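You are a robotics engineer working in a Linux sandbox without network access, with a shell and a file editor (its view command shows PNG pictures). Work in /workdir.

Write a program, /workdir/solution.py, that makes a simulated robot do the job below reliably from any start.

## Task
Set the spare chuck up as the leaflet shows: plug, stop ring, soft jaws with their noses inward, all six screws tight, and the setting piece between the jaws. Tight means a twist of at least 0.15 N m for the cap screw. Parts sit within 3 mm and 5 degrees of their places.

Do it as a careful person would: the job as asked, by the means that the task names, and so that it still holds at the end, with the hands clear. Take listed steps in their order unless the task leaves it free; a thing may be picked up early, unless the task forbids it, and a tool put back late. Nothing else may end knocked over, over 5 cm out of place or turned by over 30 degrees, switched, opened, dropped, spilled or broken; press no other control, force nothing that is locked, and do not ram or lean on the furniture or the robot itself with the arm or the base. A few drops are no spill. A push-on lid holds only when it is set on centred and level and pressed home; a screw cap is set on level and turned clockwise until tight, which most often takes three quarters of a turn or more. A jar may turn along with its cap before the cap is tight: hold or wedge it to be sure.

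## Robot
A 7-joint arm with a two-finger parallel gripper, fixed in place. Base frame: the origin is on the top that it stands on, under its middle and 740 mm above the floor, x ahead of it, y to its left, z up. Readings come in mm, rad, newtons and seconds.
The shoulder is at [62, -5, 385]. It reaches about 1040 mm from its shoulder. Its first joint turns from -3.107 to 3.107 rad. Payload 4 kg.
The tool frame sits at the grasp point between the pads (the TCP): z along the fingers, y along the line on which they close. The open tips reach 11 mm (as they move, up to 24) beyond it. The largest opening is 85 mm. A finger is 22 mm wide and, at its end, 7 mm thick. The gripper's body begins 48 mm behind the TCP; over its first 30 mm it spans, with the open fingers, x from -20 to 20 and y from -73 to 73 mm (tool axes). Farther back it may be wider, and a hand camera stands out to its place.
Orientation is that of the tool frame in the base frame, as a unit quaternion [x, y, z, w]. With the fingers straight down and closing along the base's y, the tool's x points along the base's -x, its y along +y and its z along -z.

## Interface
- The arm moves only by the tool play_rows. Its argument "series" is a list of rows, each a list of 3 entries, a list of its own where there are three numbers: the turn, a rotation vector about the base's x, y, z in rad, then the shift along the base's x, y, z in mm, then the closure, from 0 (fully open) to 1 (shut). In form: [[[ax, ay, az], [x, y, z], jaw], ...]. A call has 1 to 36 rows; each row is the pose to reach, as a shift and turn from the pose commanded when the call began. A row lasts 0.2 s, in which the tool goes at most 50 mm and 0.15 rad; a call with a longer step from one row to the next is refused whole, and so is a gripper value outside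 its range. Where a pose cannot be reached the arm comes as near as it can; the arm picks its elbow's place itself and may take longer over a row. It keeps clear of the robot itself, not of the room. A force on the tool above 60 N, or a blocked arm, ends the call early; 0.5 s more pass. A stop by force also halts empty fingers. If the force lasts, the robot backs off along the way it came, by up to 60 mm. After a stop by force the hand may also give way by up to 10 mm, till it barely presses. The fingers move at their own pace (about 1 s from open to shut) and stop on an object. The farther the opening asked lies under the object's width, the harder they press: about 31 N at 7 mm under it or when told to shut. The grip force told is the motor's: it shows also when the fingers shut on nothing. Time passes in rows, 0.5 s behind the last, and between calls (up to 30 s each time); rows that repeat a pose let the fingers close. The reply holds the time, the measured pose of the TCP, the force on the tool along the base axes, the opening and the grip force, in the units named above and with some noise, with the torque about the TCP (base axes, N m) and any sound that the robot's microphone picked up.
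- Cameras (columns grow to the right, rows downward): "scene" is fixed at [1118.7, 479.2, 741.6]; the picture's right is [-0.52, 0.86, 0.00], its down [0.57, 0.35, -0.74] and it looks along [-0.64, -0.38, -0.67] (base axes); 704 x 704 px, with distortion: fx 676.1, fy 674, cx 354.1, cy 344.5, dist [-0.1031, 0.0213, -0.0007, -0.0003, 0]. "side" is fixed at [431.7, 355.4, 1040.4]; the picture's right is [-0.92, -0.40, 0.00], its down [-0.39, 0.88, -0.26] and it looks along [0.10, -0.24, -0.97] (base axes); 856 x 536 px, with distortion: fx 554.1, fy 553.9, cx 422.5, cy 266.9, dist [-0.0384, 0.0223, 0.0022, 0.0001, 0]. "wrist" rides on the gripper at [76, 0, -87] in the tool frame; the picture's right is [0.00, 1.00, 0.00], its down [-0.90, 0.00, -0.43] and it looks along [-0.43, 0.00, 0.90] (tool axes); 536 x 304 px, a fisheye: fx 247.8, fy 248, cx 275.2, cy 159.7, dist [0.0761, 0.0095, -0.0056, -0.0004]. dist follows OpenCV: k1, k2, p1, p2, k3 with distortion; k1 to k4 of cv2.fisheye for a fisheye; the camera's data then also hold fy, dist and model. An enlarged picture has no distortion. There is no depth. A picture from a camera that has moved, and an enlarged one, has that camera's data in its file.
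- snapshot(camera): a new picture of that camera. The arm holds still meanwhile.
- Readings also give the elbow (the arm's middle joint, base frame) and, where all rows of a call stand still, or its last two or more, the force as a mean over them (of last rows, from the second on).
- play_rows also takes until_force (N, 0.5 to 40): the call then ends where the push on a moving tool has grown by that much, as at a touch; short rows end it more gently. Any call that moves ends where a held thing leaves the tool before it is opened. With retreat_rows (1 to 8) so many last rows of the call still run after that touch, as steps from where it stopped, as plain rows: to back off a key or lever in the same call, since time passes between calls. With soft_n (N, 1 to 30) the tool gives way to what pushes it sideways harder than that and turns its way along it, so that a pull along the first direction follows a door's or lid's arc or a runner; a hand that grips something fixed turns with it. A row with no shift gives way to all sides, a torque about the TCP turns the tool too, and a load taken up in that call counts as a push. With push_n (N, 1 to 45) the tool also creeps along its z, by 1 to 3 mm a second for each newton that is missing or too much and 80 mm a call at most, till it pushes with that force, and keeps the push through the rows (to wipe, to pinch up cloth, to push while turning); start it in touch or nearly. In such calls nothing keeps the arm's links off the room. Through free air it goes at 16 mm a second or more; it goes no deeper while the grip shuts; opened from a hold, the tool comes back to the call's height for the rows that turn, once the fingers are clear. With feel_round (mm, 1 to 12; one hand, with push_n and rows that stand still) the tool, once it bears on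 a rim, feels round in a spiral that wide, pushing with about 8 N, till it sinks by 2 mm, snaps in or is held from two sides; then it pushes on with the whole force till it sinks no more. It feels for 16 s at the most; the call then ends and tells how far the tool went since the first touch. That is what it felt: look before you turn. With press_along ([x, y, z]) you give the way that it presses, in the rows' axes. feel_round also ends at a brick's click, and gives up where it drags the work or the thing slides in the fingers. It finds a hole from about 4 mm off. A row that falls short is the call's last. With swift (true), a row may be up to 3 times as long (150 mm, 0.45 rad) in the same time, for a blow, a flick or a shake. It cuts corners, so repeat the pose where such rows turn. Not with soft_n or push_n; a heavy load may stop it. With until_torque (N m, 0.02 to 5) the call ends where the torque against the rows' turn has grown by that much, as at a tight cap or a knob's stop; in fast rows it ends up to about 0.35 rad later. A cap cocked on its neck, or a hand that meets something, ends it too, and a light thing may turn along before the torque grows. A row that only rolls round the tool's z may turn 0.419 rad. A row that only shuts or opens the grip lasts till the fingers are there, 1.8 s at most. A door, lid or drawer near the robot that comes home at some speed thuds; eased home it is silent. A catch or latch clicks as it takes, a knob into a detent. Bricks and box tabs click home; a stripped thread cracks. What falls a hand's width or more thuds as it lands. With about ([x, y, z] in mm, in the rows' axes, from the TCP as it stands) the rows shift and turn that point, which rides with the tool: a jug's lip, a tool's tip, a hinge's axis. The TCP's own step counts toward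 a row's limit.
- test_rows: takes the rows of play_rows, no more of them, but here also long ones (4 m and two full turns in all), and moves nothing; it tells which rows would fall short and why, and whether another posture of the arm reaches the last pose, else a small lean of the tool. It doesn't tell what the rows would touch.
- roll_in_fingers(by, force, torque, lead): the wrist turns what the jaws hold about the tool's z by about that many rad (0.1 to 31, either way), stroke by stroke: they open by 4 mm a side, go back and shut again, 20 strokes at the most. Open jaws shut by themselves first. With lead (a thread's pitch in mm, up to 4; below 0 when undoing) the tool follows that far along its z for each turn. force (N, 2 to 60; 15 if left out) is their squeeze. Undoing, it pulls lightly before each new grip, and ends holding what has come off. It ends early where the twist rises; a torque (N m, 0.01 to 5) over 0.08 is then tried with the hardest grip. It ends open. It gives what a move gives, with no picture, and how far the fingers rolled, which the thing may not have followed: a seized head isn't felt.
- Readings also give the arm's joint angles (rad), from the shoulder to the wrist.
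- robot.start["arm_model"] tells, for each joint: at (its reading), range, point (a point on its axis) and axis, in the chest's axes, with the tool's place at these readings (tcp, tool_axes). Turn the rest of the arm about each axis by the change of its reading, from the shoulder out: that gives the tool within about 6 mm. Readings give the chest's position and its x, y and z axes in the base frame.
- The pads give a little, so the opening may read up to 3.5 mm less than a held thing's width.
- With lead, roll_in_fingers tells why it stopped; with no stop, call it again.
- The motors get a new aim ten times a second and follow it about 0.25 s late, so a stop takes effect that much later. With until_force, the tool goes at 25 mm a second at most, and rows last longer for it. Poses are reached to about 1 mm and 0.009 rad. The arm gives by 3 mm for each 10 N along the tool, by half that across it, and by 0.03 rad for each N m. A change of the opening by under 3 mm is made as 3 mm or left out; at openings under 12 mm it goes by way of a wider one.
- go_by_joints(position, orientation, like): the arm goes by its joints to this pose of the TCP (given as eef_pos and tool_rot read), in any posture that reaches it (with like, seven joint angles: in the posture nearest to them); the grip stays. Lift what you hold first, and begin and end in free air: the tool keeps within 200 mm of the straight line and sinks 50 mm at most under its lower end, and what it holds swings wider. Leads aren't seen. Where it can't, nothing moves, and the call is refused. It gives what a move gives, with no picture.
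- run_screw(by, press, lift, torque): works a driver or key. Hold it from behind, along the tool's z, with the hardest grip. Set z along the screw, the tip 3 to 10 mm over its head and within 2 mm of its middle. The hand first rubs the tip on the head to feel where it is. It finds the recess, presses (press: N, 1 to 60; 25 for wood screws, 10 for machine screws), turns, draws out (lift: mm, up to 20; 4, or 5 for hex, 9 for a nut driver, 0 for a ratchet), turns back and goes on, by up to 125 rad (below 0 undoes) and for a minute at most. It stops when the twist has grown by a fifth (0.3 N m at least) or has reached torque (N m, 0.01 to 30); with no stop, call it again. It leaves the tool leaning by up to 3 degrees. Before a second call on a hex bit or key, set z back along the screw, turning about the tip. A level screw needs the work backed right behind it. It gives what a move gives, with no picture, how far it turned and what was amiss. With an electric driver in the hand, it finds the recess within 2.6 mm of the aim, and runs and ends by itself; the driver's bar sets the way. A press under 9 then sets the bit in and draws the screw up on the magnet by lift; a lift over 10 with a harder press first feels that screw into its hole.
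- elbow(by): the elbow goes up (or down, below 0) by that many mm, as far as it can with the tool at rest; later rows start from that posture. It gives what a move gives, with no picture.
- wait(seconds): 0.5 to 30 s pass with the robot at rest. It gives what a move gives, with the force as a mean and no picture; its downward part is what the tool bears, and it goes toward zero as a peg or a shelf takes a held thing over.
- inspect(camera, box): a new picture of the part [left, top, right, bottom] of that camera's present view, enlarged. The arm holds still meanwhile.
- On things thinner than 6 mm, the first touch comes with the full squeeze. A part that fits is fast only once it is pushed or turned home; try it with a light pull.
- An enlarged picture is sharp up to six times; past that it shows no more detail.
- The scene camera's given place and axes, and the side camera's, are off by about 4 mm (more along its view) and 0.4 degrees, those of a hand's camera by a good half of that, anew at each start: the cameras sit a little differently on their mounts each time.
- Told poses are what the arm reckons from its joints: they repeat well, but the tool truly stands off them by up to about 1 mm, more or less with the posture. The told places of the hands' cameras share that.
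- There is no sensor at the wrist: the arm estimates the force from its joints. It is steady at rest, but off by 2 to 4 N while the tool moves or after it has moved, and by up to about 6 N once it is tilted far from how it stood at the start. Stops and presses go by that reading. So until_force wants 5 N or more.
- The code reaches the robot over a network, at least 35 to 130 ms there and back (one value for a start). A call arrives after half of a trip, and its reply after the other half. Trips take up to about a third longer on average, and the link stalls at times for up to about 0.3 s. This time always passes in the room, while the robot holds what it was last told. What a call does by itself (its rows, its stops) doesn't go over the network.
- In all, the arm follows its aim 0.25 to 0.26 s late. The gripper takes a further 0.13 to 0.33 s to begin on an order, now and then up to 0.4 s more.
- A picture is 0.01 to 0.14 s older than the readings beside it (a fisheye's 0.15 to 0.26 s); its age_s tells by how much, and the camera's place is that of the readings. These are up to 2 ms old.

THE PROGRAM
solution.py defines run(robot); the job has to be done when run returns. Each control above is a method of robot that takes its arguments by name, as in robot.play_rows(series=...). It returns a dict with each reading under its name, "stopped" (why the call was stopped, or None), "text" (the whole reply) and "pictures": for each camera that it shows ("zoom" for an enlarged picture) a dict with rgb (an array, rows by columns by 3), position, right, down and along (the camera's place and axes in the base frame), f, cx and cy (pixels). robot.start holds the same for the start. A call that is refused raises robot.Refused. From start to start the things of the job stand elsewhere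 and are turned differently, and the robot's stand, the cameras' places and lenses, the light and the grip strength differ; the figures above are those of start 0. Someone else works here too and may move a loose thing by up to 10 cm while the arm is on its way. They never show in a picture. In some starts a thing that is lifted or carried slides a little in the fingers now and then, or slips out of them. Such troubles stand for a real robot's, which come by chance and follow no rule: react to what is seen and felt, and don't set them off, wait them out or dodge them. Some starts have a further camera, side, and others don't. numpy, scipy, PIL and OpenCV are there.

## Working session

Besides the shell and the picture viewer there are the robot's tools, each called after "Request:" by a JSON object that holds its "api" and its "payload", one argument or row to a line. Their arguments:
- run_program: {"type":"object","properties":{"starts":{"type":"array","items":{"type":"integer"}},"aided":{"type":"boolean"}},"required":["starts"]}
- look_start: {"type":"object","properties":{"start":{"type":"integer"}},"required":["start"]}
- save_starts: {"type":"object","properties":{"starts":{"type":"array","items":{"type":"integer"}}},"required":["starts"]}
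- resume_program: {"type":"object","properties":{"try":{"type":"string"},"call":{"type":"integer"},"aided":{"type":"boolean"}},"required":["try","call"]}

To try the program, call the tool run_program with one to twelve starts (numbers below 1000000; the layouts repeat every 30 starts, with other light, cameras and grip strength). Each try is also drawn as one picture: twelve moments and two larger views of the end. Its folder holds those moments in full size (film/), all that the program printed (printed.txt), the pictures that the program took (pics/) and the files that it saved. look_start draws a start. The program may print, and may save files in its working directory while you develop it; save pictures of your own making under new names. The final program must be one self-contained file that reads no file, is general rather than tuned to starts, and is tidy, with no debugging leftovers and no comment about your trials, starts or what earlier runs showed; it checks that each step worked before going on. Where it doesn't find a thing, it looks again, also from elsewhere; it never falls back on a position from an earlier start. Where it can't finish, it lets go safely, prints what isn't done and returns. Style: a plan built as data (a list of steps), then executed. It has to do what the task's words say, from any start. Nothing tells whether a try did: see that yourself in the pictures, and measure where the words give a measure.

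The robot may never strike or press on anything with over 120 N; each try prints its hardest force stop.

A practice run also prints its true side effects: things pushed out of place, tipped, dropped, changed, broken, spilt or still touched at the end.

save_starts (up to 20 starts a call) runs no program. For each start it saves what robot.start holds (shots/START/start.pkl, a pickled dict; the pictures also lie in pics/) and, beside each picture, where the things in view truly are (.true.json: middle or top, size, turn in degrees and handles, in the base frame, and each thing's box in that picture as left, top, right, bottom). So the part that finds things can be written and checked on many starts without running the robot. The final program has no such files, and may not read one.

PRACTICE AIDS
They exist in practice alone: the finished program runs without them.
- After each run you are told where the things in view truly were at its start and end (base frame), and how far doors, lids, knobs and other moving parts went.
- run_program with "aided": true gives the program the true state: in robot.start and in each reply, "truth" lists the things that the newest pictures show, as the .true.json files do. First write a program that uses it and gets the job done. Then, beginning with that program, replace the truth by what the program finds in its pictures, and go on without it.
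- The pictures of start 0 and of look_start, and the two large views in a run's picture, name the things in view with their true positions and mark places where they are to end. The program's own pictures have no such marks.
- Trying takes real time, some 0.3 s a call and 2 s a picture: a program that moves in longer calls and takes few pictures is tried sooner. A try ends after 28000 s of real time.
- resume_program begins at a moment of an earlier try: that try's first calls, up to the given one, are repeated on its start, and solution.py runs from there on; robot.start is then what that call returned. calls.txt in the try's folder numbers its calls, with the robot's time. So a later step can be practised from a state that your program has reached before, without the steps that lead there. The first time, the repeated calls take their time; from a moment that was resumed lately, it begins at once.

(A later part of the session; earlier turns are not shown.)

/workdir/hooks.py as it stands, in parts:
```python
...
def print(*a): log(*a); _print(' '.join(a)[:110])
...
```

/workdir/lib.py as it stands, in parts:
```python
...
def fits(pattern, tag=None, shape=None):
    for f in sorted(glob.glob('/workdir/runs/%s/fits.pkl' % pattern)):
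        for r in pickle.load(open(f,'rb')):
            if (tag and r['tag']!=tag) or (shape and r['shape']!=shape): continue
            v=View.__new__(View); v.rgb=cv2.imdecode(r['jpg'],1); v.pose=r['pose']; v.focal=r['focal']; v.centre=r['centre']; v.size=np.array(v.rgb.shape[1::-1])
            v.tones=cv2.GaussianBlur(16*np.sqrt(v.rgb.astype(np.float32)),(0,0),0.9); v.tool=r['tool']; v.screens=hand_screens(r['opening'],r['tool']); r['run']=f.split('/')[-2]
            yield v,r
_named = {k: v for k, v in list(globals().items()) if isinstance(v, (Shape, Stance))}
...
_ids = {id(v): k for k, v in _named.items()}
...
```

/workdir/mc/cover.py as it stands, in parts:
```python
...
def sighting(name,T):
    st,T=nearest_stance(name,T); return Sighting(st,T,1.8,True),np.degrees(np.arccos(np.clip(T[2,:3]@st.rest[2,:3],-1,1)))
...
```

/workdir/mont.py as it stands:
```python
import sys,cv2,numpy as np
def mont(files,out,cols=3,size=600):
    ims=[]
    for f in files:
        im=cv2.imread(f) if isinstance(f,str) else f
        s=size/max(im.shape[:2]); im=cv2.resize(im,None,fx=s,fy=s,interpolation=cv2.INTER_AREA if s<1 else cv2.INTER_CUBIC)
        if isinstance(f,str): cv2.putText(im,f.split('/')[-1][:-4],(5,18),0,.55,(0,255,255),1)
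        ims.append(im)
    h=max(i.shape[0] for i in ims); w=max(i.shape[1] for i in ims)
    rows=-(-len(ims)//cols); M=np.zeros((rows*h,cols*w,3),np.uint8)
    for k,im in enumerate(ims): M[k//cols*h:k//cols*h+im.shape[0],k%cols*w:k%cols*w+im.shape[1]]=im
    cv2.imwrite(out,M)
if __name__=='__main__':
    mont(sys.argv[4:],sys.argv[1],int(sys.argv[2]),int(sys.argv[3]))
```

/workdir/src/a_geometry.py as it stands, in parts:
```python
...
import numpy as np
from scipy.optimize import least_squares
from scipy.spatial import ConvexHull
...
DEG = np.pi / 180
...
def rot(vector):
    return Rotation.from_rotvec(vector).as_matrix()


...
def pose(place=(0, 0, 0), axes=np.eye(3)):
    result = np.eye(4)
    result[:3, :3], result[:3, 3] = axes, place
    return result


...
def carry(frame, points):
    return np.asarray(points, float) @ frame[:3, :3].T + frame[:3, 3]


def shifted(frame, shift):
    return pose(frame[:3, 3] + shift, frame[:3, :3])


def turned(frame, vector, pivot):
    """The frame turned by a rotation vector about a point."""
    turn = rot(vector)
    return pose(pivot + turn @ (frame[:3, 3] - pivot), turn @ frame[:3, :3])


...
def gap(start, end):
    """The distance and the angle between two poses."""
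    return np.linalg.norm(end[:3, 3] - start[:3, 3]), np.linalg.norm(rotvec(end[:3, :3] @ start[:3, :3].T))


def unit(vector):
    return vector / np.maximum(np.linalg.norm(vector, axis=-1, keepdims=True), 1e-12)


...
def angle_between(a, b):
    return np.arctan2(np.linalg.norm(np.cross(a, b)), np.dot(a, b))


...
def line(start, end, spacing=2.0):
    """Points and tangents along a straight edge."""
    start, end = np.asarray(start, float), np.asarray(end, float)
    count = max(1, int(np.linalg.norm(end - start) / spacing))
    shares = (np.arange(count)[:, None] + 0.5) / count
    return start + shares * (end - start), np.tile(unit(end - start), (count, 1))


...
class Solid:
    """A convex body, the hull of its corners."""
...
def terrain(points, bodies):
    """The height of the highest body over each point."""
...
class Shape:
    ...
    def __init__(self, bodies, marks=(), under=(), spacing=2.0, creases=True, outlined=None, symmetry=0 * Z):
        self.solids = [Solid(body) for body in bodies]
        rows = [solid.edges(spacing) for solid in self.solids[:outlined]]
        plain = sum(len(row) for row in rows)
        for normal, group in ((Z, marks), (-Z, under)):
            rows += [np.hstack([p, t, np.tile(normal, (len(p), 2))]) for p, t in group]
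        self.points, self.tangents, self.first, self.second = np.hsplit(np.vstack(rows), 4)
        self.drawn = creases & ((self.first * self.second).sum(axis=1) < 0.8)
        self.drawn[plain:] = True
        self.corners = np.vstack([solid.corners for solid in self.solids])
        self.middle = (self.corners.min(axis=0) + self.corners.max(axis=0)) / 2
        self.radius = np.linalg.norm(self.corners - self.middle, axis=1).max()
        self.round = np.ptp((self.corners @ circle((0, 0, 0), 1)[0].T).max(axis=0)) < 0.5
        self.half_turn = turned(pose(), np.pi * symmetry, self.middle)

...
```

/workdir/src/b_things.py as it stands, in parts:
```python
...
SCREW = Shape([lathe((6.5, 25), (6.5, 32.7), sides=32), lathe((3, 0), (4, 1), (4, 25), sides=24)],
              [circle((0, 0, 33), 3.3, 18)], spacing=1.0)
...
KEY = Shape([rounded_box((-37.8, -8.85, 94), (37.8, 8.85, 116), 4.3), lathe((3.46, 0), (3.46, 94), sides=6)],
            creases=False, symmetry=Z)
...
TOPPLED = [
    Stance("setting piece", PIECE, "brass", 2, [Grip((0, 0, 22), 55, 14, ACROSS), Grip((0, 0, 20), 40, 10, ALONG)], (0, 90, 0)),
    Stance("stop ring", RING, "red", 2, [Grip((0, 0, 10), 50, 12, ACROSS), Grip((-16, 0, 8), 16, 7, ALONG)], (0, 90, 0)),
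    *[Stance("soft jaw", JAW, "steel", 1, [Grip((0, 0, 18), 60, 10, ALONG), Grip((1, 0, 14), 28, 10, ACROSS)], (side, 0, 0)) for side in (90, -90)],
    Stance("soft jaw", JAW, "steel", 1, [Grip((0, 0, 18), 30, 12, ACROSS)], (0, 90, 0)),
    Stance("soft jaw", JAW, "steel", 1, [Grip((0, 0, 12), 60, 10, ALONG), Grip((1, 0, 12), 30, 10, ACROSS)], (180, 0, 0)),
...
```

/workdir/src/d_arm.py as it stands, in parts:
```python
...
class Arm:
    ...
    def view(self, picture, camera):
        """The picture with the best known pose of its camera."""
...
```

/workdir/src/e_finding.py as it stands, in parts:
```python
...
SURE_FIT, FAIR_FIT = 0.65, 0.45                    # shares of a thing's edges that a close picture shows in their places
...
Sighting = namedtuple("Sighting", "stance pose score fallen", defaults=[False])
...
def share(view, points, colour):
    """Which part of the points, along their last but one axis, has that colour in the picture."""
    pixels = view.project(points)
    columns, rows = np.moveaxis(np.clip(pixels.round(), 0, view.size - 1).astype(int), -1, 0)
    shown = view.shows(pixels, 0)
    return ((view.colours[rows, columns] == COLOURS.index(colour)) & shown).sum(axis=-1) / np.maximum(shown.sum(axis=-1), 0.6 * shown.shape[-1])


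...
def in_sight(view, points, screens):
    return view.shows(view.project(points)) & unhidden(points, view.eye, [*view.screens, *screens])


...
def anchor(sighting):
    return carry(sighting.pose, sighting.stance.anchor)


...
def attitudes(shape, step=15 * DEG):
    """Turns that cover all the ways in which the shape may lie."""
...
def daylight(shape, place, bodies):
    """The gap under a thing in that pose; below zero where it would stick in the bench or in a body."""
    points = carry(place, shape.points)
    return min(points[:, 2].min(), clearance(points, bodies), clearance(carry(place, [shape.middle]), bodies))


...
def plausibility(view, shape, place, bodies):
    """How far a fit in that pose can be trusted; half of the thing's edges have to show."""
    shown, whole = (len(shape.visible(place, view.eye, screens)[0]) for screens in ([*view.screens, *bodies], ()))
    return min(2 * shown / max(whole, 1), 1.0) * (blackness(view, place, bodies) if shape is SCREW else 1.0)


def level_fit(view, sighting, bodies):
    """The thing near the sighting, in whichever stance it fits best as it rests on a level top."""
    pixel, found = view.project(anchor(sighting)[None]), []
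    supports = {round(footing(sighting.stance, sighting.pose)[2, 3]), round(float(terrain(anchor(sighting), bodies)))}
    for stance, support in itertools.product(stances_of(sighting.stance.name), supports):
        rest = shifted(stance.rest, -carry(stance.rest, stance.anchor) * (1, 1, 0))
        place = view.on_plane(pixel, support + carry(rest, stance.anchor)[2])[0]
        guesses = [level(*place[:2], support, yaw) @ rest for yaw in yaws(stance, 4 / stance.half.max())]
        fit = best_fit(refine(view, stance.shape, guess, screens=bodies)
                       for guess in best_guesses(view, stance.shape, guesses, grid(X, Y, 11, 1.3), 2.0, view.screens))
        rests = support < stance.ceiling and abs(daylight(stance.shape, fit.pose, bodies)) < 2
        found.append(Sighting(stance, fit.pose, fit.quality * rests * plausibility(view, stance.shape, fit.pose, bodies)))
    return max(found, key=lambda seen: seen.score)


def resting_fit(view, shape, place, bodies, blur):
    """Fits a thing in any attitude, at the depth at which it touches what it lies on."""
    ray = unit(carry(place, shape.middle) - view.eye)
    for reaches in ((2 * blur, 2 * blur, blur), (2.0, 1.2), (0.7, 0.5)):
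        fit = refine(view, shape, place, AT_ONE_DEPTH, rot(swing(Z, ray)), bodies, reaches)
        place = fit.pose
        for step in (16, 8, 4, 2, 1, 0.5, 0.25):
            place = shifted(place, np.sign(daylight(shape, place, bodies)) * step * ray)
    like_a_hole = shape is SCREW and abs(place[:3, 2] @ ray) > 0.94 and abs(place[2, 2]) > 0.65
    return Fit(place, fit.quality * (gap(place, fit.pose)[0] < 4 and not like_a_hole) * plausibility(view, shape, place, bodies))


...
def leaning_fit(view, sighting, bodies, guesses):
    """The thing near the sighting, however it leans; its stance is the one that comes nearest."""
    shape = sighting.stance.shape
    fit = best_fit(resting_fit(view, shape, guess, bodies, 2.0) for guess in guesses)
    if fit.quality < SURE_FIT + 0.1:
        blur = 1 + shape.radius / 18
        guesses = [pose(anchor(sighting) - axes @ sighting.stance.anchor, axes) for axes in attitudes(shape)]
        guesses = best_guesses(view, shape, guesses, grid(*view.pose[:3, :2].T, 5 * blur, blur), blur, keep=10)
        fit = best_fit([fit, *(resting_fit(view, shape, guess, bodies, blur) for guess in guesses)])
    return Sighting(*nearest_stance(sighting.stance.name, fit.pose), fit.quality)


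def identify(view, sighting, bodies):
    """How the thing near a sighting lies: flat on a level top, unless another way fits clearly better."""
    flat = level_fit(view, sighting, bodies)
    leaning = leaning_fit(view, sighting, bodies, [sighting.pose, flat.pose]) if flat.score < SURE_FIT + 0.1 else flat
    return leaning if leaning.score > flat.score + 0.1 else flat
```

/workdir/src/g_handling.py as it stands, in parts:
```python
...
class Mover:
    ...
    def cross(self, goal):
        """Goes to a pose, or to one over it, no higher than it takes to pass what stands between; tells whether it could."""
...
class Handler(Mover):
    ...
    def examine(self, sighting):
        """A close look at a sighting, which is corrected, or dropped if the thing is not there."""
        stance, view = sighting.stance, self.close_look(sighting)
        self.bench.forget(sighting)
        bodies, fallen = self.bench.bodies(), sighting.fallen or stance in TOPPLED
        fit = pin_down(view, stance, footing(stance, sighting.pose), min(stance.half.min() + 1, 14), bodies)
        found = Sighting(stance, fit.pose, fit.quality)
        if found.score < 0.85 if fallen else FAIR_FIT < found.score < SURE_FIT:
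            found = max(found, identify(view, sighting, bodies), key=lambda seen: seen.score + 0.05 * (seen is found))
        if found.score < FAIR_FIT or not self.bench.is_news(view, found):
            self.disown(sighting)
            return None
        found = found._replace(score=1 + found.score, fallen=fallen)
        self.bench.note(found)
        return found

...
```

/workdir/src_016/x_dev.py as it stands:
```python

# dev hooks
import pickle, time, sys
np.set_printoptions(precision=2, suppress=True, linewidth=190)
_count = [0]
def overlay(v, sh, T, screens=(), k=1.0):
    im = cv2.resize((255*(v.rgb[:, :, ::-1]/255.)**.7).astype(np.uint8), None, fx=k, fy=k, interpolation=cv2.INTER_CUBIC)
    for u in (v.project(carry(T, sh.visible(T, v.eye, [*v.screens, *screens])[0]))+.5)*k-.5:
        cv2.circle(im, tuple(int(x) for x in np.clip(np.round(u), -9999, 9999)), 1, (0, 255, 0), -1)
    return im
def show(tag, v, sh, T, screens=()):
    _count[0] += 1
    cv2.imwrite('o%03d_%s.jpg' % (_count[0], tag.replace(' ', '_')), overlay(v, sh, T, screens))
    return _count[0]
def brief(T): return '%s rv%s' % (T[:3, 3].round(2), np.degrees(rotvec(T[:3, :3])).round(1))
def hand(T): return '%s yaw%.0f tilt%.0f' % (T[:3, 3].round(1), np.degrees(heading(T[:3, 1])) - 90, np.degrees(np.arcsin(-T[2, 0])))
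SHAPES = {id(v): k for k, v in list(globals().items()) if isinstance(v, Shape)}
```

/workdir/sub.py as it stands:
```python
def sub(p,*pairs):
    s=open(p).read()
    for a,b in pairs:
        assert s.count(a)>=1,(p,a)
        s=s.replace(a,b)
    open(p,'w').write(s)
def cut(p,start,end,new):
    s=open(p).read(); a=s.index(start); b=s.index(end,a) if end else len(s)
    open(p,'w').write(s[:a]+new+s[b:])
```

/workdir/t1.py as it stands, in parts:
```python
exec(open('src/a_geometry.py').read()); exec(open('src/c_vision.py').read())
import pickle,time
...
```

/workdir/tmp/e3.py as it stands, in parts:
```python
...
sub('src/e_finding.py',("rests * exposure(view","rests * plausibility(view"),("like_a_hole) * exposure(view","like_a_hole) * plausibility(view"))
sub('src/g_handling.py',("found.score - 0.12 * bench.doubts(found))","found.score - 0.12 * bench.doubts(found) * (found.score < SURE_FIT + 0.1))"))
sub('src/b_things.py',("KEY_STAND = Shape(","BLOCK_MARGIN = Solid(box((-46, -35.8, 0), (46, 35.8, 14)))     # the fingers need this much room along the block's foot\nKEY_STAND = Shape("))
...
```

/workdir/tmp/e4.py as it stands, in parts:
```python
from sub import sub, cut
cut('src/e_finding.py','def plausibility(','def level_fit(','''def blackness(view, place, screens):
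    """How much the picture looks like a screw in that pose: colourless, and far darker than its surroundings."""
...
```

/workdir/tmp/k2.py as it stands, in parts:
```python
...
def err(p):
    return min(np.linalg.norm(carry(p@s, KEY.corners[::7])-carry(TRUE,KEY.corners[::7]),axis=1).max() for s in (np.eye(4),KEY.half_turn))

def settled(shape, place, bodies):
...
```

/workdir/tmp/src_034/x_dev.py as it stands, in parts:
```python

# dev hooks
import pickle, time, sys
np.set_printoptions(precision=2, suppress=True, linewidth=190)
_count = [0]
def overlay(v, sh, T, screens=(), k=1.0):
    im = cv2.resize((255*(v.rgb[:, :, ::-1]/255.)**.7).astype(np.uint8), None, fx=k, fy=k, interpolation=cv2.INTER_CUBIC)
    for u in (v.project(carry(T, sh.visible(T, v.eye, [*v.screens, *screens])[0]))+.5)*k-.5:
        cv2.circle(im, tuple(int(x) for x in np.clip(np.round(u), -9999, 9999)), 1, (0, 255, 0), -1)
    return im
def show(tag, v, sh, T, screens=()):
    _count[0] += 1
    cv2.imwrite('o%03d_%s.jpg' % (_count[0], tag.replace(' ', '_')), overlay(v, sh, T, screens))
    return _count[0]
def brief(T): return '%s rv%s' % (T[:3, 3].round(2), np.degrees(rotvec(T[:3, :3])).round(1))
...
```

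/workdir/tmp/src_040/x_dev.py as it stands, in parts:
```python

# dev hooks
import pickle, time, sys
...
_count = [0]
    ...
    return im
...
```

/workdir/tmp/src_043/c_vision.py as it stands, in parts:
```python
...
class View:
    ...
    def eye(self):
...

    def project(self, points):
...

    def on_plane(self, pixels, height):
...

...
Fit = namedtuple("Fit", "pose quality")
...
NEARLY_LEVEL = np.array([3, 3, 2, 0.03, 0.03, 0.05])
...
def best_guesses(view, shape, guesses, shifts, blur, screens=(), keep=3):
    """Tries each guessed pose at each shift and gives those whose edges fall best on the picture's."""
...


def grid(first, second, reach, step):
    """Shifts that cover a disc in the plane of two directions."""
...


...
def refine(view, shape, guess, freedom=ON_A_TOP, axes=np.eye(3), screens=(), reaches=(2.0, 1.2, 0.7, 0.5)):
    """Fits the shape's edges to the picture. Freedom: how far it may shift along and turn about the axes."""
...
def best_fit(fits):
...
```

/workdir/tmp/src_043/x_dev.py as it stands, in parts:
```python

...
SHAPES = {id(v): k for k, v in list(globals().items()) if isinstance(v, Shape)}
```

```bash
cd /workdir && cat > tmp/k3.py <<'E'
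exec(open('/workdir/tmp/k2.py').read().split("def settled_fit")[0])
def settled_fit(view, shape, place, bodies):
    for _ in range(2):
        sunk = settled(shape, place, bodies)
        centre, ray = carry(sunk, shape.centre), carry(place, shape.centre) - view.eye
        shift = (view.eye + ray * (centre - view.eye)[2] / ray[2] - centre)
        guesses = [shifted(turned(sunk, degrees * DEG * Z, centre), shift) for degrees in range(-12, 13, 3)]
        place = best_fit(refine(view, shape, guess, screens=bodies) for guess in best_guesses(view, shape, guesses, grid(X, Y, 6, 1.2), 1.6, [*view.screens, *bodies], keep=2)).pose
    fit = refine(view, shape, settled(shape, place, bodies), NEARLY_LEVEL, screens=bodies)
    return fit
KEY.centre=KEY.corners.mean(axis=0)
if __name__=='__main__':
  recs=[(v,r) for v,r in fits('045_start313','leaning_fit','KEY')][:55]
  for i,(v,r) in enumerate(recs):
    bodies=[Solid(c) for c in r['bodies']]
    e=err(r['fit'][0]); g=err(r['guess'])
    if e>60 and g>60: continue
    t=time.process_time()
    a=settled_fit(v,KEY,r['guess'],bodies); b=settled_fit(v,KEY,r['fit'][0],bodies)
    print(i,r['n'],'was q%.2f e%.0f guess e%.0f| from guess q%.2f e%.1f d%.1f | from fit q%.2f e%.1f d%.1f cpu %.1f'%(r['fit'][1],e,g,a.quality,err(a.pose),daylight(KEY,a.pose,bodies),b.quality,err(b.pose),daylight(KEY,b.pose,bodies),time.process_time()-t))
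E
python3 tmp/k3.py
```

```text
0 242 was q0.57 e38 guess e17| from guess q0.53 e3.5 d-0.4 | from fit q0.45 e7.5 d-0.7 cpu 0.5
2 244 was q0.42 e85 guess e21| from guess q0.49 e47.3 d-3.7 | from fit q0.63 e3.8 d-0.2 cpu 0.5
4 249 was q0.43 e209 guess e38| from guess q0.45 e28.3 d-2.2 | from fit q0.13 e212.6 d-0.7 cpu 0.5
5 254 was q0.60 e26 guess e16| from guess q0.64 e1.9 d0.1 | from fit q0.65 e2.0 d-0.7 cpu 0.5
6 255 was q0.35 e41 guess e138| from guess q0.14 e188.1 d-0.7 | from fit q0.66 e1.8 d-0.2 cpu 0.5
9 263 was q0.43 e51 guess e16| from guess q0.94 e1.6 d-0.0 | from fit q0.94 e1.6 d-0.0 cpu 0.6
10 264 was q0.46 e19 guess e135| from guess q0.16 e185.8 d-1.4 | from fit q0.72 e3.1 d0.1 cpu 0.5
12 268 was q0.37 e142 guess e19| from guess q0.93 e1.5 d0.7 | from fit q0.43 e142.2 d-2.2 cpu 0.5
13 271 was q0.49 e131 guess e16| from guess q0.57 e8.3 d0.3 | from fit q0.33 e141.9 d1.8 cpu 0.5
15 281 was q0.36 e18 guess e18| from guess q0.26 e33.0 d-1.7 | from fit q0.64 e3.5 d1.3 cpu 0.5
16 285 was q0.51 e16 guess e16| from guess q0.71 e2.3 d0.3 | from fit q0.57 e2.7 d-1.1 cpu 0.5
17 286 was q0.68 e26 guess e137| from guess q0.15 e190.6 d0.4 | from fit q0.72 e2.0 d0.1 cpu 0.5
19 291 was q0.51 e28 guess e16| from guess q0.72 e1.3 d0.1 | from fit q0.53 e16.8 d-3.2 cpu 0.5
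20 295 was q0.51 e20 guess e16| from guess q0.97 e1.7 d-0.1 | from fit q0.97 e1.7 d-0.1 cpu 0.5
21 296 was q0.32 e31 guess e137| from guess q0.16 e186.7 d-1.2 | from fit q0.68 e2.5 d-0.2 cpu 0.5
24 306 was q0.54 e17 guess e17| from guess q0.86 e1.5 d0.3 | from fit q0.87 e1.5 d0.3 cpu 0.5
27 315 was q0.58 e21 guess e17| from guess q0.89 e2.0 d0.6 | from fit q0.89 e2.0 d0.6 cpu 0.5
30 318 was q0.44 e31 guess e22| from guess q0.42 e11.0 d-2.3 | from fit q0.89 e2.1 d0.6 cpu 0.5
32 326 was q0.57 e19 guess e17| from guess q0.86 e1.2 d0.3 | from fit q0.84 e1.2 d0.2 cpu 0.5
37 336 was q0.54 e21 guess e16| from guess q0.66 e1.9 d0.4 | from fit q0.65 e1.9 d0.4 cpu 0.5
38 337 was q0.68 e25 guess e139| from guess q0.14 e187.9 d-0.4 | from fit q0.69 e1.8 d0.4 cpu 0.5
40 343 was q0.55 e28 guess e17| from guess q0.58 e2.9 d1.0 | from fit q0.57 e2.7 d1.1 cpu 0.5
42 345 was q0.52 e28 guess e23| from guess q0.20 e22.1 d-0.1 | from fit q0.56 e2.8 d1.1 cpu 0.5
44 352 was q0.23 e152 guess e17| from guess q0.69 e2.8 d-1.7 | from fit q0.35 e143.7 d-0.3 cpu 0.5
46 354 was q0.50 e39 guess e144| from guess q0.18 e209.7 d0.1 | from fit q0.70 e3.1 d-2.8 cpu 0.5
49 367 was q0.60 e18 guess e17| from guess q0.83 e1.5 d0.5 | from fit q0.84 e1.5 d0.5 cpu 0.5
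50 368 was q0.49 e97 guess e21| from guess q0.64 e6.9 d-1.5 | from fit q0.82 e1.9 d0.4 cpu 0.5
53 377 was q0.93 e0 guess e147| from guess q0.20 e117.8 d0.2 | from fit q0.94 e2.8 d-1.6 cpu 0.4
54 380 was q0.94 e0 guess e0| from guess q0.95 e0.9 d-0.1 | from fit q0.97 e0.9 d-0.2 cpu 0.5
```

```bash
cd /workdir && cp -r src tmp/src_045 && PYTHONPATH=$PYTHONPATH:/workdir python3 - <<'E'
from sub import sub, cut
sub('src/a_geometry.py', ("from scipy.optimize import least_squares", "from scipy.optimize import least_squares, linprog"),
 ("        self.radius = np.linalg.norm(self.corners - self.middle", "        self.centre = self.corners.mean(axis=0)    # near enough that of its mass\n        self.radius = np.linalg.norm(self.corners - self.middle"))
sub('src/e_finding.py',
('''    like_a_hole = shape is SCREW and abs(place[:3, 2] @ ray) > 0.94 and abs(place[2, 2]) > 0.65
    return Fit(place, fit.quality * (gap(place, fit.pose)[0] < 4 and not like_a_hole) * plausibility(view, shape, place, bodies))
''', '''    return Fit(place, fit.quality * (gap(place, fit.pose)[0] < 4) * leaning_plausibility(view, shape, place, bodies))


def settled(shape, place, bodies):
    """The pose into which a thing sinks from this one, if it neither slides nor leans on a wall."""
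    for _ in range(3):
        points, centre = carry(place, shape.points), carry(place, shape.centre)
        ground = terrain(points, bodies)
        room = points[:, 2] - np.where(ground - points[:, 2] < 22, ground, 0)
        levers = np.c_[np.ones(len(points)), np.cross(points - centre, Z)[:, :2]]
        lift, *turn = linprog([1, 0, 0], -levers, room, bounds=[(None, None), (-0.25, 0.25), (-0.25, 0.25)]).x
        place = shifted(turned(place, np.array([*turn, 0]), centre), lift * Z)
    return place


def settled_fit(view, shape, place, bodies):
    """Fits a thing that lies across edges as its weight lays it."""
    for _ in range(2):
        sunk = settled(shape, place, bodies)
        centre = carry(sunk, shape.centre)
        shift = view.on_plane(view.project(carry(place, [shape.centre])), centre[2])[0] - centre
        guesses = [shifted(turned(sunk, degrees * DEG * Z, centre), shift) for degrees in range(-12, 13, 3)]
        guesses = best_guesses(view, shape, guesses, grid(X, Y, 6, 1.2), 1.6, [*view.screens, *bodies], keep=2)
        place = best_fit(refine(view, shape, guess, screens=bodies) for guess in guesses).pose
    fit = refine(view, shape, settled(shape, place, bodies), NEARLY_LEVEL, screens=bodies)
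    rests = abs(daylight(shape, fit.pose, bodies)) < 2.5
    return Fit(fit.pose, fit.quality * rests * leaning_plausibility(view, shape, fit.pose, bodies))
'''),
('''def level_fit(view, sighting, bodies):''', '''def leaning_plausibility(view, shape, place, bodies):
    """The same, but a screw that seems to point at the camera is taken for a hole."""
    ray = unit(carry(place, shape.middle) - view.eye)
    like_a_hole = shape is SCREW and abs(place[:3, 2] @ ray) > 0.94 and abs(place[2, 2]) > 0.65
    return 0.0 if like_a_hole else plausibility(view, shape, place, bodies)


def level_fit(view, sighting, bodies):'''),
('''    fit = best_fit(resting_fit(view, shape, guess, bodies, 2.0) for guess in guesses)
    if fit.quality < SURE_FIT + 0.1:
        blur = 1 + shape.radius / 18
        guesses = [pose(anchor(sighting) - axes @ sighting.stance.anchor, axes) for axes in attitudes(shape)]
        guesses = best_guesses(view, shape, guesses, grid(*view.pose[:3, :2].T, 5 * blur, blur), blur, keep=10)
        fit = best_fit([fit, *(resting_fit(view, shape, guess, bodies, blur) for guess in guesses)])
    return''', '''    propped = best_fit(resting_fit(view, shape, guess, bodies, 2.0) for guess in guesses)
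    lying = best_fit(settled_fit(view, shape, guess, bodies) for guess in (*guesses, propped.pose))
    if max(propped.quality, lying.quality) < SURE_FIT + 0.1:
        blur = 1 + shape.radius / 18
        guesses = [pose(anchor(sighting) - axes @ sighting.stance.anchor, axes) for axes in attitudes(shape)]
        guesses = best_guesses(view, shape, guesses, grid(*view.pose[:3, :2].T, 5 * blur, blur), blur, keep=10)
        propped = best_fit([propped, *(resting_fit(view, shape, guess, bodies, blur) for guess in guesses)])
        lying = best_fit([lying, *(settled_fit(view, shape, guess, bodies) for guess in (propped.pose, *guesses[:3]))])
    fit = lying if lying.quality > propped.quality - 0.08 else propped
    return'''))
E
cat > tmp/k4.py <<'E'
exec(open('/workdir/lib.py').read())
import time
TRUE = pose((425.1,-2.8,19.7), rot(np.radians([8.5,-128.6,-117])))
def err(p):
    return min(np.linalg.norm(carry(p@s, KEY.corners[::7])-carry(TRUE,KEY.corners[::7]),axis=1).max() for s in (np.eye(4),KEY.half_turn))
recs=[(v,r) for v,r in fits('045_start313','leaning_fit','KEY')][:55]
for i,(v,r) in enumerate(recs):
    bodies=[Solid(c) for c in r['bodies']]
    t=time.process_time()
    s=identify(v,Sighting(_named[r['stance']],r['guess'],.5),bodies)
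    print(i,'was q%.2f e%.0f guess e%.0f| now q%.2f e%.1f %s cpu %.1f'%(r['fit'][1],err(r['fit'][0]),err(r['guess']),s.score,err(s.pose),_ids[id(s.stance)],time.process_time()-t),flush=True)
E
time python3 tmp/k4.py
```

```text
0 was q0.57 e38 guess e17| now q0.51 e3.5 TOPPLED10 cpu 7.0
1 was q0.49 e165 guess e171| now q0.50 e162.9 TOPPLED10 cpu 6.8
2 was q0.42 e85 guess e21| now q0.64 e3.8 TOPPLED10 cpu 7.0
3 was q0.37 e204 guess e140| now q0.41 e211.9 TOPPLED10 cpu 6.8
4 was q0.43 e209 guess e38| now q0.47 e32.2 TOPPLED10 cpu 7.3
5 was q0.60 e26 guess e16| now q0.73 e140.8 TOPPLED13 cpu 6.4
6 was q0.35 e41 guess e138| now q0.68 e2.7 TOPPLED10 cpu 7.0
7 was q0.25 e118 guess e112| now q0.24 e109.0 TOPPLED10 cpu 6.8
8 was q0.13 e135 guess e141| now q0.22 e141.0 TOPPLED13 cpu 7.1
9 was q0.43 e51 guess e16| now q0.94 e1.6 TOPPLED10 cpu 1.3
10 was q0.46 e19 guess e135| now q0.72 e3.1 TOPPLED10 cpu 7.0
11 was q0.30 e177 guess e110| now q0.27 e108.0 TOPPLED10 cpu 6.5
12 was q0.37 e142 guess e19| now q0.93 e1.5 TOPPLED10 cpu 1.7
13 was q0.49 e131 guess e16| now q0.57 e8.3 TOPPLED10 cpu 6.9
14 was q0.00 e193 guess e131| now q0.20 e130.8 TOPPLED10 cpu 6.9
15 was q0.36 e18 guess e18| now q0.64 e3.5 TOPPLED10 cpu 7.1
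16 was q0.51 e16 guess e16| now q0.71 e2.3 TOPPLED10 cpu 6.8
17 was q0.68 e26 guess e137| now q0.72 e2.0 TOPPLED10 cpu 6.6
18 was q0.29 e156 guess e212| now q0.39 e151.9 TOPPLED10 cpu 6.7
19 was q0.51 e28 guess e16| now q0.72 e1.3 TOPPLED10 cpu 7.6
20 was q0.51 e20 guess e16| now q0.97 e1.7 TOPPLED10 cpu 1.2
21 was q0.32 e31 guess e137| now q0.71 e3.3 TOPPLED10 cpu 7.0
22 was q0.50 e152 guess e110| now q0.50 e152.5 TOPPLED13 cpu 6.8
23 was q0.37 e175 guess e152| now q0.33 e175.7 TOPPLED10 cpu 7.2
24 was q0.54 e17 guess e17| now q0.87 e1.5 TOPPLED10 cpu 1.3
25 was q0.23 e163 guess e170| now q0.46 e171.8 TOPPLED10 cpu 6.6
26 was q0.42 e169 guess e172| now q0.43 e169.3 TOPPLED10 cpu 6.5
27 was q0.58 e21 guess e17| now q0.89 e2.0 TOPPLED10 cpu 1.2
28 was q0.39 e133 guess e134| now q0.69 e2.3 TOPPLED10 cpu 6.5
29 was q0.50 e107 guess e111| now q0.50 e106.7 TOPPLED10 cpu 6.6
30 was q0.44 e31 guess e22| now q0.89 e2.1 TOPPLED10 cpu 1.2
31 was q0.00 e128 guess e107| now q0.26 e115.7 TOPPLED13 cpu 6.7
32 was q0.57 e19 guess e17| now q0.86 e1.2 TOPPLED10 cpu 1.2
33 was q0.46 e149 guess e135| now q0.75 e2.0 TOPPLED10 cpu 6.6
34 was q0.61 e107 guess e137| now q0.75 e2.2 TOPPLED10 cpu 6.6
35 was q0.32 e128 guess e112| now q0.34 e116.1 TOPPLED10 cpu 6.5
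36 was q0.45 e120 guess e107| now q0.92 e1.9 TOPPLED10 cpu 1.6
37 was q0.54 e21 guess e16| now q0.66 e1.9 TOPPLED10 cpu 6.2
38 was q0.68 e25 guess e139| now q0.72 e1.9 TOPPLED10 cpu 6.4
39 was q0.30 e166 guess e170| now q0.36 e173.4 TOPPLED10 cpu 6.3
40 was q0.55 e28 guess e17| now q0.58 e2.9 TOPPLED10 cpu 6.3
41 was q0.49 e166 guess e173| now q0.49 e166.4 TOPPLED10 cpu 5.9
42 was q0.52 e28 guess e23| now q0.57 e3.0 TOPPLED10 cpu 6.1
43 was q0.26 e150 guess e166| now q0.18 e132.4 TOPPLED13 cpu 6.2
44 was q0.23 e152 guess e17| now q0.97 e2.9 TOPPLED10 cpu 6.1
45 was q0.55 e167 guess e170| now q0.55 e167.3 TOPPLED10 cpu 6.2
46 was q0.50 e39 guess e144| now q0.50 e38.8 TOPPLED10 cpu 6.0
47 was q0.36 e266 guess e247| now q0.36 e265.9 TOPPLED10 cpu 6.0
48 was q0.42 e285 guess e286| now q0.42 e284.9 TOPPLED13 cpu 6.0
49 was q0.60 e18 guess e17| now q0.84 e1.5 TOPPLED10 cpu 1.1
50 was q0.49 e97 guess e21| now q0.82 e1.9 TOPPLED10 cpu 6.0
51 was q0.35 e173 guess e145| now q0.43 e153.3 TOPPLED10 cpu 5.4
52 was q0.42 e356 guess e376| now q0.42 e355.7 TOPPLED10 cpu 5.6
53 was q0.93 e0 guess e147| now q0.94 e2.8 TOPPLED10 cpu 5.7
54 was q0.94 e0 guess e0| now q0.97 e0.9 TOPPLED10 cpu 1.5
real	5m9.674s
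user	5m6.418s
sys	0m2.887s
```

```bash
cd /workdir && cat > tmp/k5.py <<'E'
exec(open('/workdir/lib.py').read())
import time
H=line((-30,0,105),(30,0,105),5)[0]
out=[]
for pat in ('045*','043*','040*','03[5-9]*'):
  for v,r in fits(pat,None,'KEY'):
    if r['tag'] not in('leaning_fit','level_fit','examine') or r['fit'][1]<0.45: continue
    p=carry(r['fit'][0],H); bodies=[Solid(c) for c in r['bodies']]
    vis=in_sight(v,p,bodies)
    s=share(v,p[vis],'orange') if vis.sum() else -1
    out.append((r['run'][:3],r['tag'][:5],round(r['fit'][1],2),round(float(s),2),int(vis.sum())))
print(len(out)); print([o for o in out if o[3]<0.9])
E
time python3 tmp/k5.py
```

```text
89
[('045', 'leani', np.float64(0.57), 0.0, 12), ('045', 'leani', np.float64(0.49), 0.42, 12), ('045', 'level', np.float64(0.73), 0.5, 12), ('045', 'leani', np.float64(0.6), 0.17, 12), ('045', 'exami', np.float64(0.67), 0.0, 8), ('045', 'exami', np.float64(0.55), 0.88, 8), ('045', 'leani', np.float64(0.51), 0.08, 12), ('045', 'leani', np.float64(0.68), 0.17, 12), ('045', 'leani', np.float64(0.51), 0.6, 5), ('045', 'leani', np.float64(0.5), 0.0, 12), ('045', 'level', np.float64(0.46), 0.25, 12), ('045', 'leani', np.float64(0.58), 0.58, 12), ('045', 'leani', np.float64(0.5), 0.5, 12), ('045', 'leani', np.float64(0.57), 0.83, 12), ('045', 'leani', np.float64(0.46), 0.33, 12), ('045', 'leani', np.float64(0.61), 0.83, 12), ('045', 'level', np.float64(0.47), 0.33, 12), ('045', 'leani', np.float64(0.54), 0.67, 12), ('045', 'leani', np.float64(0.49), 0.25, 12), ('045', 'leani', np.float64(0.55), 0.17, 12), ('045', 'leani', np.float64(0.5), 0.0, 12), ('043', 'leani', np.float64(0.58), 0.5, 12), ('043', 'leani', np.float64(0.49), 0.42, 12), ('043', 'leani', np.float64(0.48), 0.42, 12), ('043', 'leani', np.float64(0.58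), 0.42, 12), ('043', 'leani', np.float64(0.47), 0.0, 12), ('043', 'leani', np.float64(0.52), 0.0, 12), ('039', 'level', np.float64(0.96), 0.08, 12)]
real	0m11.751s
user	0m5.108s
sys	0m2.557s
```

```bash
cd /workdir && PYTHONPATH=$PYTHONPATH:/workdir python3 - <<'E'
from sub import sub, cut
sub('src/g_handling.py',
('''        found = Sighting(stance, fit.pose, fit.quality)
        if found.score < 0.85''', '''        hovers = stance in TOPPLED and abs(daylight(stance.shape, fit.pose, bodies)) > 2
        found = Sighting(stance, fit.pose, 0.0 if hovers else fit.quality)
        if found.score < 0.85'''))
E
cat > tmp/k6.py <<'E'
exec(open('/workdir/lib.py').read())
import time,collections
part=int(sys.argv[1]); n=0
for pat in ('044*','043*','042*','041*','040*','039*','038*','037*','036*'):
  for v,r in fits(pat,'leaning_fit'):
    if r['run'].endswith('313') or 'stance' not in r or r['stance'] not in _named: continue
    n+=1
    if n%2!=part: continue
    bodies=[Solid(c) for c in r['bodies']]; st=_named[r['stance']]; sh=st.shape
    if SHAPES.get(id(sh))!=r['shape']: continue
    t=time.process_time()
    s=best_fit(settled_fit(v,sh,g,bodies) for g in (r['guess'],r['fit'][0]))
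    if s.quality>0.42 or r['fit'][1]>0.6:
        d=np.linalg.norm(carry(s.pose,sh.middle)-carry(r['fit'][0],sh.middle))
        print(r['run'],r['n'],r['shape'],'was %.2f now %.2f moved %.1f ang %.0f'%(r['fit'][1],s.quality,d,np.degrees(angle_between(s.pose[:3,2],r['fit'][0][:3,2]))),carry(s.pose,sh.middle).round(),'tilt %.0f'%np.degrees(angle_between(s.pose[:3,2],Z)),flush=True)
print(n)
E
(timeout 500 python3 tmp/k6.py 0 > tmp/k6_0.txt 2>&1 &) ; timeout 500 python3 tmp/k6.py 1 > tmp/k6_1.txt 2>&1; sleep 5; wc -l tmp/k6_?.txt; sort tmp/k6_0.txt tmp/k6_1.txt | cut -c1-110 | head -120
```

```text
   65 tmp/k6_0.txt
   60 tmp/k6_1.txt
  125 total
040_start230 149 JAW was 0.68 now 0.75 moved 0.6 ang 0 [688. -95.  14.] tilt 180
040_start230 165 JAW was 0.89 now 0.91 moved 0.2 ang 0 [700. -91.  30.] tilt 90
040_start230 247 SCREW was 0.73 now 0.70 moved 0.4 ang 1 [496. 152.   6.] tilt 83
040_start230 248 SCREW was 0.73 now 0.72 moved 10.0 ang 51 [496. 152.   6.] tilt 83
040_start230 287 SCREW was 0.59 now 0.52 moved 14.2 ang 68 [700.  77.   4.] tilt 84
040_start230 345 SCREW was 0.77 now 0.77 moved 11.9 ang 65 [398.  38.   5.] tilt 83
040_start230 346 SCREW was 0.61 now 0.60 moved 14.0 ang 2 [302. 164.   5.] tilt 84
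040_start230 349 SCREW was 0.55 now 0.46 moved 13.5 ang 63 [352.  78.  24.] tilt 87
040_start230 350 SCREW was 0.59 now 0.43 moved 5.1 ang 24 [306. 153.  18.] tilt 89
040_start230 400 SCREW was 0.81 now 0.79 moved 1.8 ang 1 [302. 164.   5.] tilt 82
040_start230 488 SCREW was 0.80 now 0.74 moved 1.4 ang 3 [398. -50.   5.] tilt 83
040_start230 489 SCREW was 0.41 now 0.55 moved 5.1 ang 42 [473.  -7. 110.] tilt 91
040_start230 494 SCREW was 0.38 now 0.54 moved 10.5 ang 42 [ 503. -105.   15.] tilt 84
040_start230 554 SCREW was 0.76 now 0.80 moved 1.0 ang 0 [329. 173.   5.] tilt 84
040_start230 555 SCREW was 0.65 now 0.47 moved 14.1 ang 122 [328. 172.   6.] tilt 85
040_start230 595 SCREW was 0.62 now 0.43 moved 14.8 ang 71 [695.  79.   5.] tilt 84
040_start230 605 SCREW was 0.78 now 0.76 moved 0.1 ang 1 [695.  79.   6.] tilt 83
040_start230 606 SCREW was 0.62 now 0.54 moved 13.8 ang 114 [695.  79.   6.] tilt 84
040_start230 632 SCREW was 0.72 now 0.82 moved 2.6 ang 6 [699.  75.   5.] tilt 82
040_start230 635 SCREW was 0.72 now 0.72 moved 0.9 ang 2 [699.  75.   5.] tilt 83
040_start231 194 SCREW was 0.78 now 0.77 moved 0.3 ang 1 [495. 105.   6.] tilt 83
040_start231 281 SCREW was 0.64 now 0.70 moved 2.6 ang 1 [468. 113.   3.] tilt 85
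040_start231 282 SCREW was 0.80 now 0.73 moved 2.5 ang 3 [468. 113.   4.] tilt 84
040_start231 294 SCREW was 0.74 now 0.74 moved 0.1 ang 1 [464. 116.   6.] tilt 83
040_start231 295 SCREW was 0.77 now 0.75 moved 0.6 ang 1 [464. 116.   6.] tilt 83
040_start231 303 SCREW was 0.79 now 0.73 moved 3.7 ang 4 [463. 116.   5.] tilt 82
040_start232 37 PLUG was 0.65 now 0.62 moved 2.0 ang 2 [668.  -6.  14.] tilt 138
040_start232 46 PLUG was 0.73 now 0.66 moved 1.7 ang 3 [667.  -5.  15.] tilt 139
040_start234 282 SCREW was 0.80 now 0.75 moved 0.2 ang 2 [220. 479.   6.] tilt 83
040_start234 353 SCREW was 0.73 now 0.52 moved 16.3 ang 111 [138. 310.  14.] tilt 45
040_start234 354 SCREW was 0.71 now 0.59 moved 6.3 ang 83 [142. 306.  13.] tilt 112
040_start234 355 SCREW was 0.32 now 0.49 moved 17.4 ang 39 [145. 339.  37.] tilt 10
040_start234 356 SCREW was 0.62 now 0.60 moved 3.3 ang 2 [155. 336.  21.] tilt 87
040_start234 357 SCREW was 0.64 now 0.16 moved 23.9 ang 126 [121. 288.  14.] tilt 44
040_start234 359 SCREW was 0.60 now 0.55 moved 11.1 ang 34 [100. 281.  21.] tilt 87
040_start234 362 SCREW was 0.74 now 0.33 moved 9.9 ang 100 [137. 308.  15.] tilt 40
040_start234 367 SCREW was 0.57 now 0.66 moved 7.7 ang 46 [141. 302.  12.] tilt 112
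040_start234 372 SCREW was 0.64 now 0.74 moved 5.4 ang 108 [140. 303.  11.] tilt 113
040_start234 390 SCREW was 0.72 now 0.62 moved 2.1 ang 2 [502. 497.   4.] tilt 85
040_start234 418 SCREW was 0.74 now 0.65 moved 2.4 ang 4 [310. 605.   4.] tilt 84
040_start234 424 SCREW was 0.41 now 0.60 moved 3.6 ang 17 [368. 468. 115.] tilt 96
040_start234 427 SCREW was 0.91 now 0.91 moved 2.8 ang 1 [309. 605.   4.] tilt 81
040_start234 493 SCREW was 0.78 now 0.75 moved 1.5 ang 3 [316. 328.  75.] tilt 84
040_start234 494 SCREW was 0.54 now 0.52 moved 2.5 ang 13 [318. 326.  75.] tilt 82
040_start234 502 SCREW was 0.76 now 0.78 moved 2.5 ang 8 [315. 326.  75.] tilt 83
040_start234 518 SCREW was 0.74 now 0.70 moved 1.1 ang 2 [495. 498.   5.] tilt 83
040_start235 1057 SCREW was 0.46 now 0.46 moved 2.4 ang 14 [420. 316. 115.] tilt 94
040_start235 1245 SCREW was 0.47 now 0.44 moved 2.4 ang 11 [419. 316. 114.] tilt 94
040_start235 132 RING was 0.86 now 0.91 moved 0.8 ang 1 [548. 465.  25.] tilt 90
040_start235 1500 SCREW was 0.44 now 0.45 moved 2.1 ang 9 [420. 316. 114.] tilt 94
040_start235 1516 SCREW was 0.32 now 0.43 moved 16.5 ang 44 [266. 408.   6.] tilt 85
040_start235 1844 SCREW was 0.52 now 0.45 moved 13.5 ang 70 [139. 249.  23.] tilt 87
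040_start235 1998 SCREW was 0.30 now 0.58 moved 5.4 ang 1 [276. 186.  45.] tilt 80
040_start235 2128 SCREW was 0.41 now 0.49 moved 2.2 ang 12 [420. 316. 115.] tilt 94
040_start235 2228 SCREW was 0.50 now 0.43 moved 19.0 ang 86 [348. 334.  84.] tilt 66
040_start235 2276 SCREW was 0.62 now 0.40 moved 9.9 ang 26 [145. 256.  23.] tilt 88
040_start235 2363 SCREW was 0.50 now 0.45 moved 13.9 ang 65 [129. 240.  23.] tilt 86
040_start235 2364 SCREW was 0.57 now 0.56 moved 12.4 ang 59 [170. 282.  24.] tilt 80
040_start235 2365 SCREW was 0.57 now 0.46 moved 8.4 ang 28 [129. 240.  23.] tilt 87
040_start235 517 SCREW was 0.46 now 0.48 moved 2.4 ang 13 [420. 316. 115.] tilt 94
040_start235 566 SCREW was 0.43 now 0.48 moved 5.1 ang 1 [412. 334. 115.] tilt 99
040_start235 884 SCREW was 0.44 now 0.47 moved 14.8 ang 63 [190. 301.  23.] tilt 86
040_start236 180 SCREW was 0.70 now 0.67 moved 0.3 ang 1 [234. 462.   6.] tilt 83
040_start236 181 SCREW was 0.66 now 0.65 moved 0.2 ang 1 [234. 462.   6.] tilt 83
040_start236 190 SCREW was 0.77 now 0.73 moved 1.9 ang 3 [235. 462.   5.] tilt 84
040_start236 199 SCREW was 0.75 now 0.71 moved 0.8 ang 1 [237. 475.   5.] tilt 83
040_start236 200 SCREW was 0.70 now 0.70 moved 0.4 ang 1 [237. 475.   6.] tilt 83
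040_start236 209 SCREW was 0.80 now 0.66 moved 2.8 ang 8 [240. 474.   6.] tilt 84
040_start236 293 SCREW was 0.72 now 0.68 moved 1.8 ang 3 [210. 300.   5.] tilt 85
040_start236 302 SCREW was 0.83 now 0.75 moved 2.8 ang 4 [210. 300.   4.] tilt 84
040_start236 312 SCREW was 0.72 now 0.69 moved 0.2 ang 1 [210. 300.   6.] tilt 83
040_start236 322 SCREW was 0.68 now 0.64 moved 0.7 ang 0 [210. 300.   6.] tilt 84
040_start236 352 SCREW was 0.77 now 0.73 moved 1.6 ang 1 [467. 521.   5.] tilt 83
040_start237 36 PLUG was 0.74 now 0.74 moved 0.2 ang 0 [734. -35.  23.] tilt 90
040_start237 45 PLUG was 0.79 now 0.82 moved 1.1 ang 0 [740. -48.  23.] tilt 91
040_start237 55 PLUG was 0.81 now 0.82 moved 0.2 ang 0 [740. -48.  23.] tilt 91
040_start237 65 PLUG was 0.82 now 0.83 moved 0.0 ang 0 [740. -48.  23.] tilt 91
041_start232 110 PLUG was 0.74 now 0.69 moved 0.9 ang 0 [ 780. -131.   22.] tilt 90
041_start232 37 PLUG was 0.67 now 0.65 moved 1.9 ang 2 [668.  -6.  14.] tilt 138
041_start232 46 PLUG was 0.78 now 0.63 moved 1.0 ang 0 [667.  -5.  15.] tilt 139
041_start232 70 PLUG was 0.72 now 0.70 moved 1.4 ang 0 [ 789. -120.   22.] tilt 89
041_start232 74 PLUG was 0.66 now 0.70 moved 1.4 ang 0 [ 789. -120.   22.] tilt 89
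041_start232 86 PLUG was 0.69 now 0.67 moved 2.1 ang 0 [ 750. -128.   21.] tilt 89
041_start232 94 PLUG was 0.70 now 0.75 moved 0.5 ang 0 [ 749. -128.   22.] tilt 90
043_start300 109 JAW was 0.64 now 0.22 moved 10.7 ang 11 [783. -31.  26.] tilt 90
043_start300 124 JAW was 0.61 now 0.23 moved 5.2 ang 7 [780. -30.  26.] tilt 90
043_start300 129 JAW was 0.70 now 0.33 moved 12.5 ang 13 [783. -29.  15.] tilt 90
043_start300 148 JAW was 0.76 now 0.81 moved 2.0 ang 178 [520. -69.  97.] tilt 91
043_start300 149 JAW was 0.62 now 0.47 moved 2.3 ang 7 [518. -84. 108.] tilt 92
043_start300 151 JAW was 0.66 now 0.20 moved 12.4 ang 80 [538. -67.  96.] tilt 9
043_start300 153 JAW was 0.57 now 0.62 moved 5.9 ang 1 [520. -76.  95.] tilt 90
043_start300 157 JAW was 0.61 now 0.37 moved 12.1 ang 6 [521. -68.  92.] tilt 90
043_start300 166 JAW was 0.70 now 0.72 moved 1.8 ang 0 [518. -66.  95.] tilt 90
043_start300 168 JAW was 0.67 now 0.46 moved 4.2 ang 2 [491. -61. 100.] tilt 89
043_start300 169 JAW was 0.44 now 0.46 moved 2.5 ang 4 [518. -29. 116.] tilt 90
043_start300 172 JAW was 0.45 now 0.48 moved 14.2 ang 5 [476.  10. 124.] tilt 99
043_start300 195 JAW was 0.69 now 0.00 moved 8.2 ang 177 [516. -62.  91.] tilt 86
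043_start300 196 JAW was 0.39 now 0.50 moved 15.9 ang 7 [466.  13. 124.] tilt 89
043_start300 201 JAW was 0.67 now 0.33 moved 6.4 ang 10 [486. -55. 100.] tilt 91
043_start300 204 JAW was 0.51 now 0.44 moved 7.1 ang 65 [480. -54. 100.] tilt 90
043_start300 208 JAW was 0.75 now 0.57 moved 7.6 ang 177 [516. -63.  93.] tilt 91
043_start300 209 JAW was 0.65 now 0.32 moved 6.4 ang 5 [489. -69.  85.] tilt 90
043_start300 232 JAW was 0.80 now 0.80 moved 1.4 ang 1 [519. -76.  95.] tilt 90
043_start300 235 JAW was 0.62 now 0.36 moved 17.4 ang 15 [514. -72.  94.] tilt 87
043_start300 240 JAW was 0.60 now 0.28 moved 7.1 ang 156 [514. -76. 104.] tilt 91
043_start300 309 SCREW was 0.75 now 0.71 moved 1.5 ang 3 [478. 176.   5.] tilt 84
043_start300 420 SCREW was 0.72 now 0.72 moved 0.9 ang 1 [390. -85.   5.] tilt 84
043_start300 430 SCREW was 0.90 now 0.90 moved 1.6 ang 1 [391. -85.   5.] tilt 82
043_start300 603 SCREW was 0.87 now 0.84 moved 1.8 ang 1 [ 656. -167.    5.] tilt 82
043_start300 611 SCREW was 0.90 now 0.90 moved 2.1 ang 1 [ 655. -167.    5.] tilt 82
043_start300 621 SCREW was 0.88 now 0.88 moved 1.8 ang 1 [ 655. -167.    5.] tilt 82
043_start300 631 SCREW was 0.81 now 0.74 moved 2.0 ang 2 [ 657. -166.    4.] tilt 82
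043_start300 634 SCREW was 0.71 now 0.65 moved 1.3 ang 1 [ 656. -166.    5.] tilt 83
043_start316 277 SCREW was 0.67 now 0.14 moved 5.9 ang 166 [419. -21.  42.] tilt 165
043_start316 338 SCREW was 0.43 now 0.48 moved 2.0 ang 8 [519. -73. 114.] tilt 94
043_start316 409 SCREW was 0.73 now 0.14 moved 15.1 ang 166 [418. -19.  33.] tilt 165
043_start316 582 SCREW was 0.39 now 0.43 moved 3.7 ang 16 [521. -73. 114.] tilt 94
043_start319 350 KEY was 0.77 now 0.77 moved 1.3 ang 1 [484. 215.   7.] tilt 88
043_start319 351 KEY was 0.74 now 0.77 moved 2.8 ang 3 [484. 215.   7.] tilt 87
043_start319 352 KEY was 0.32 now 0.80 moved 38.0 ang 22 [484. 215.   7.] tilt 87
```

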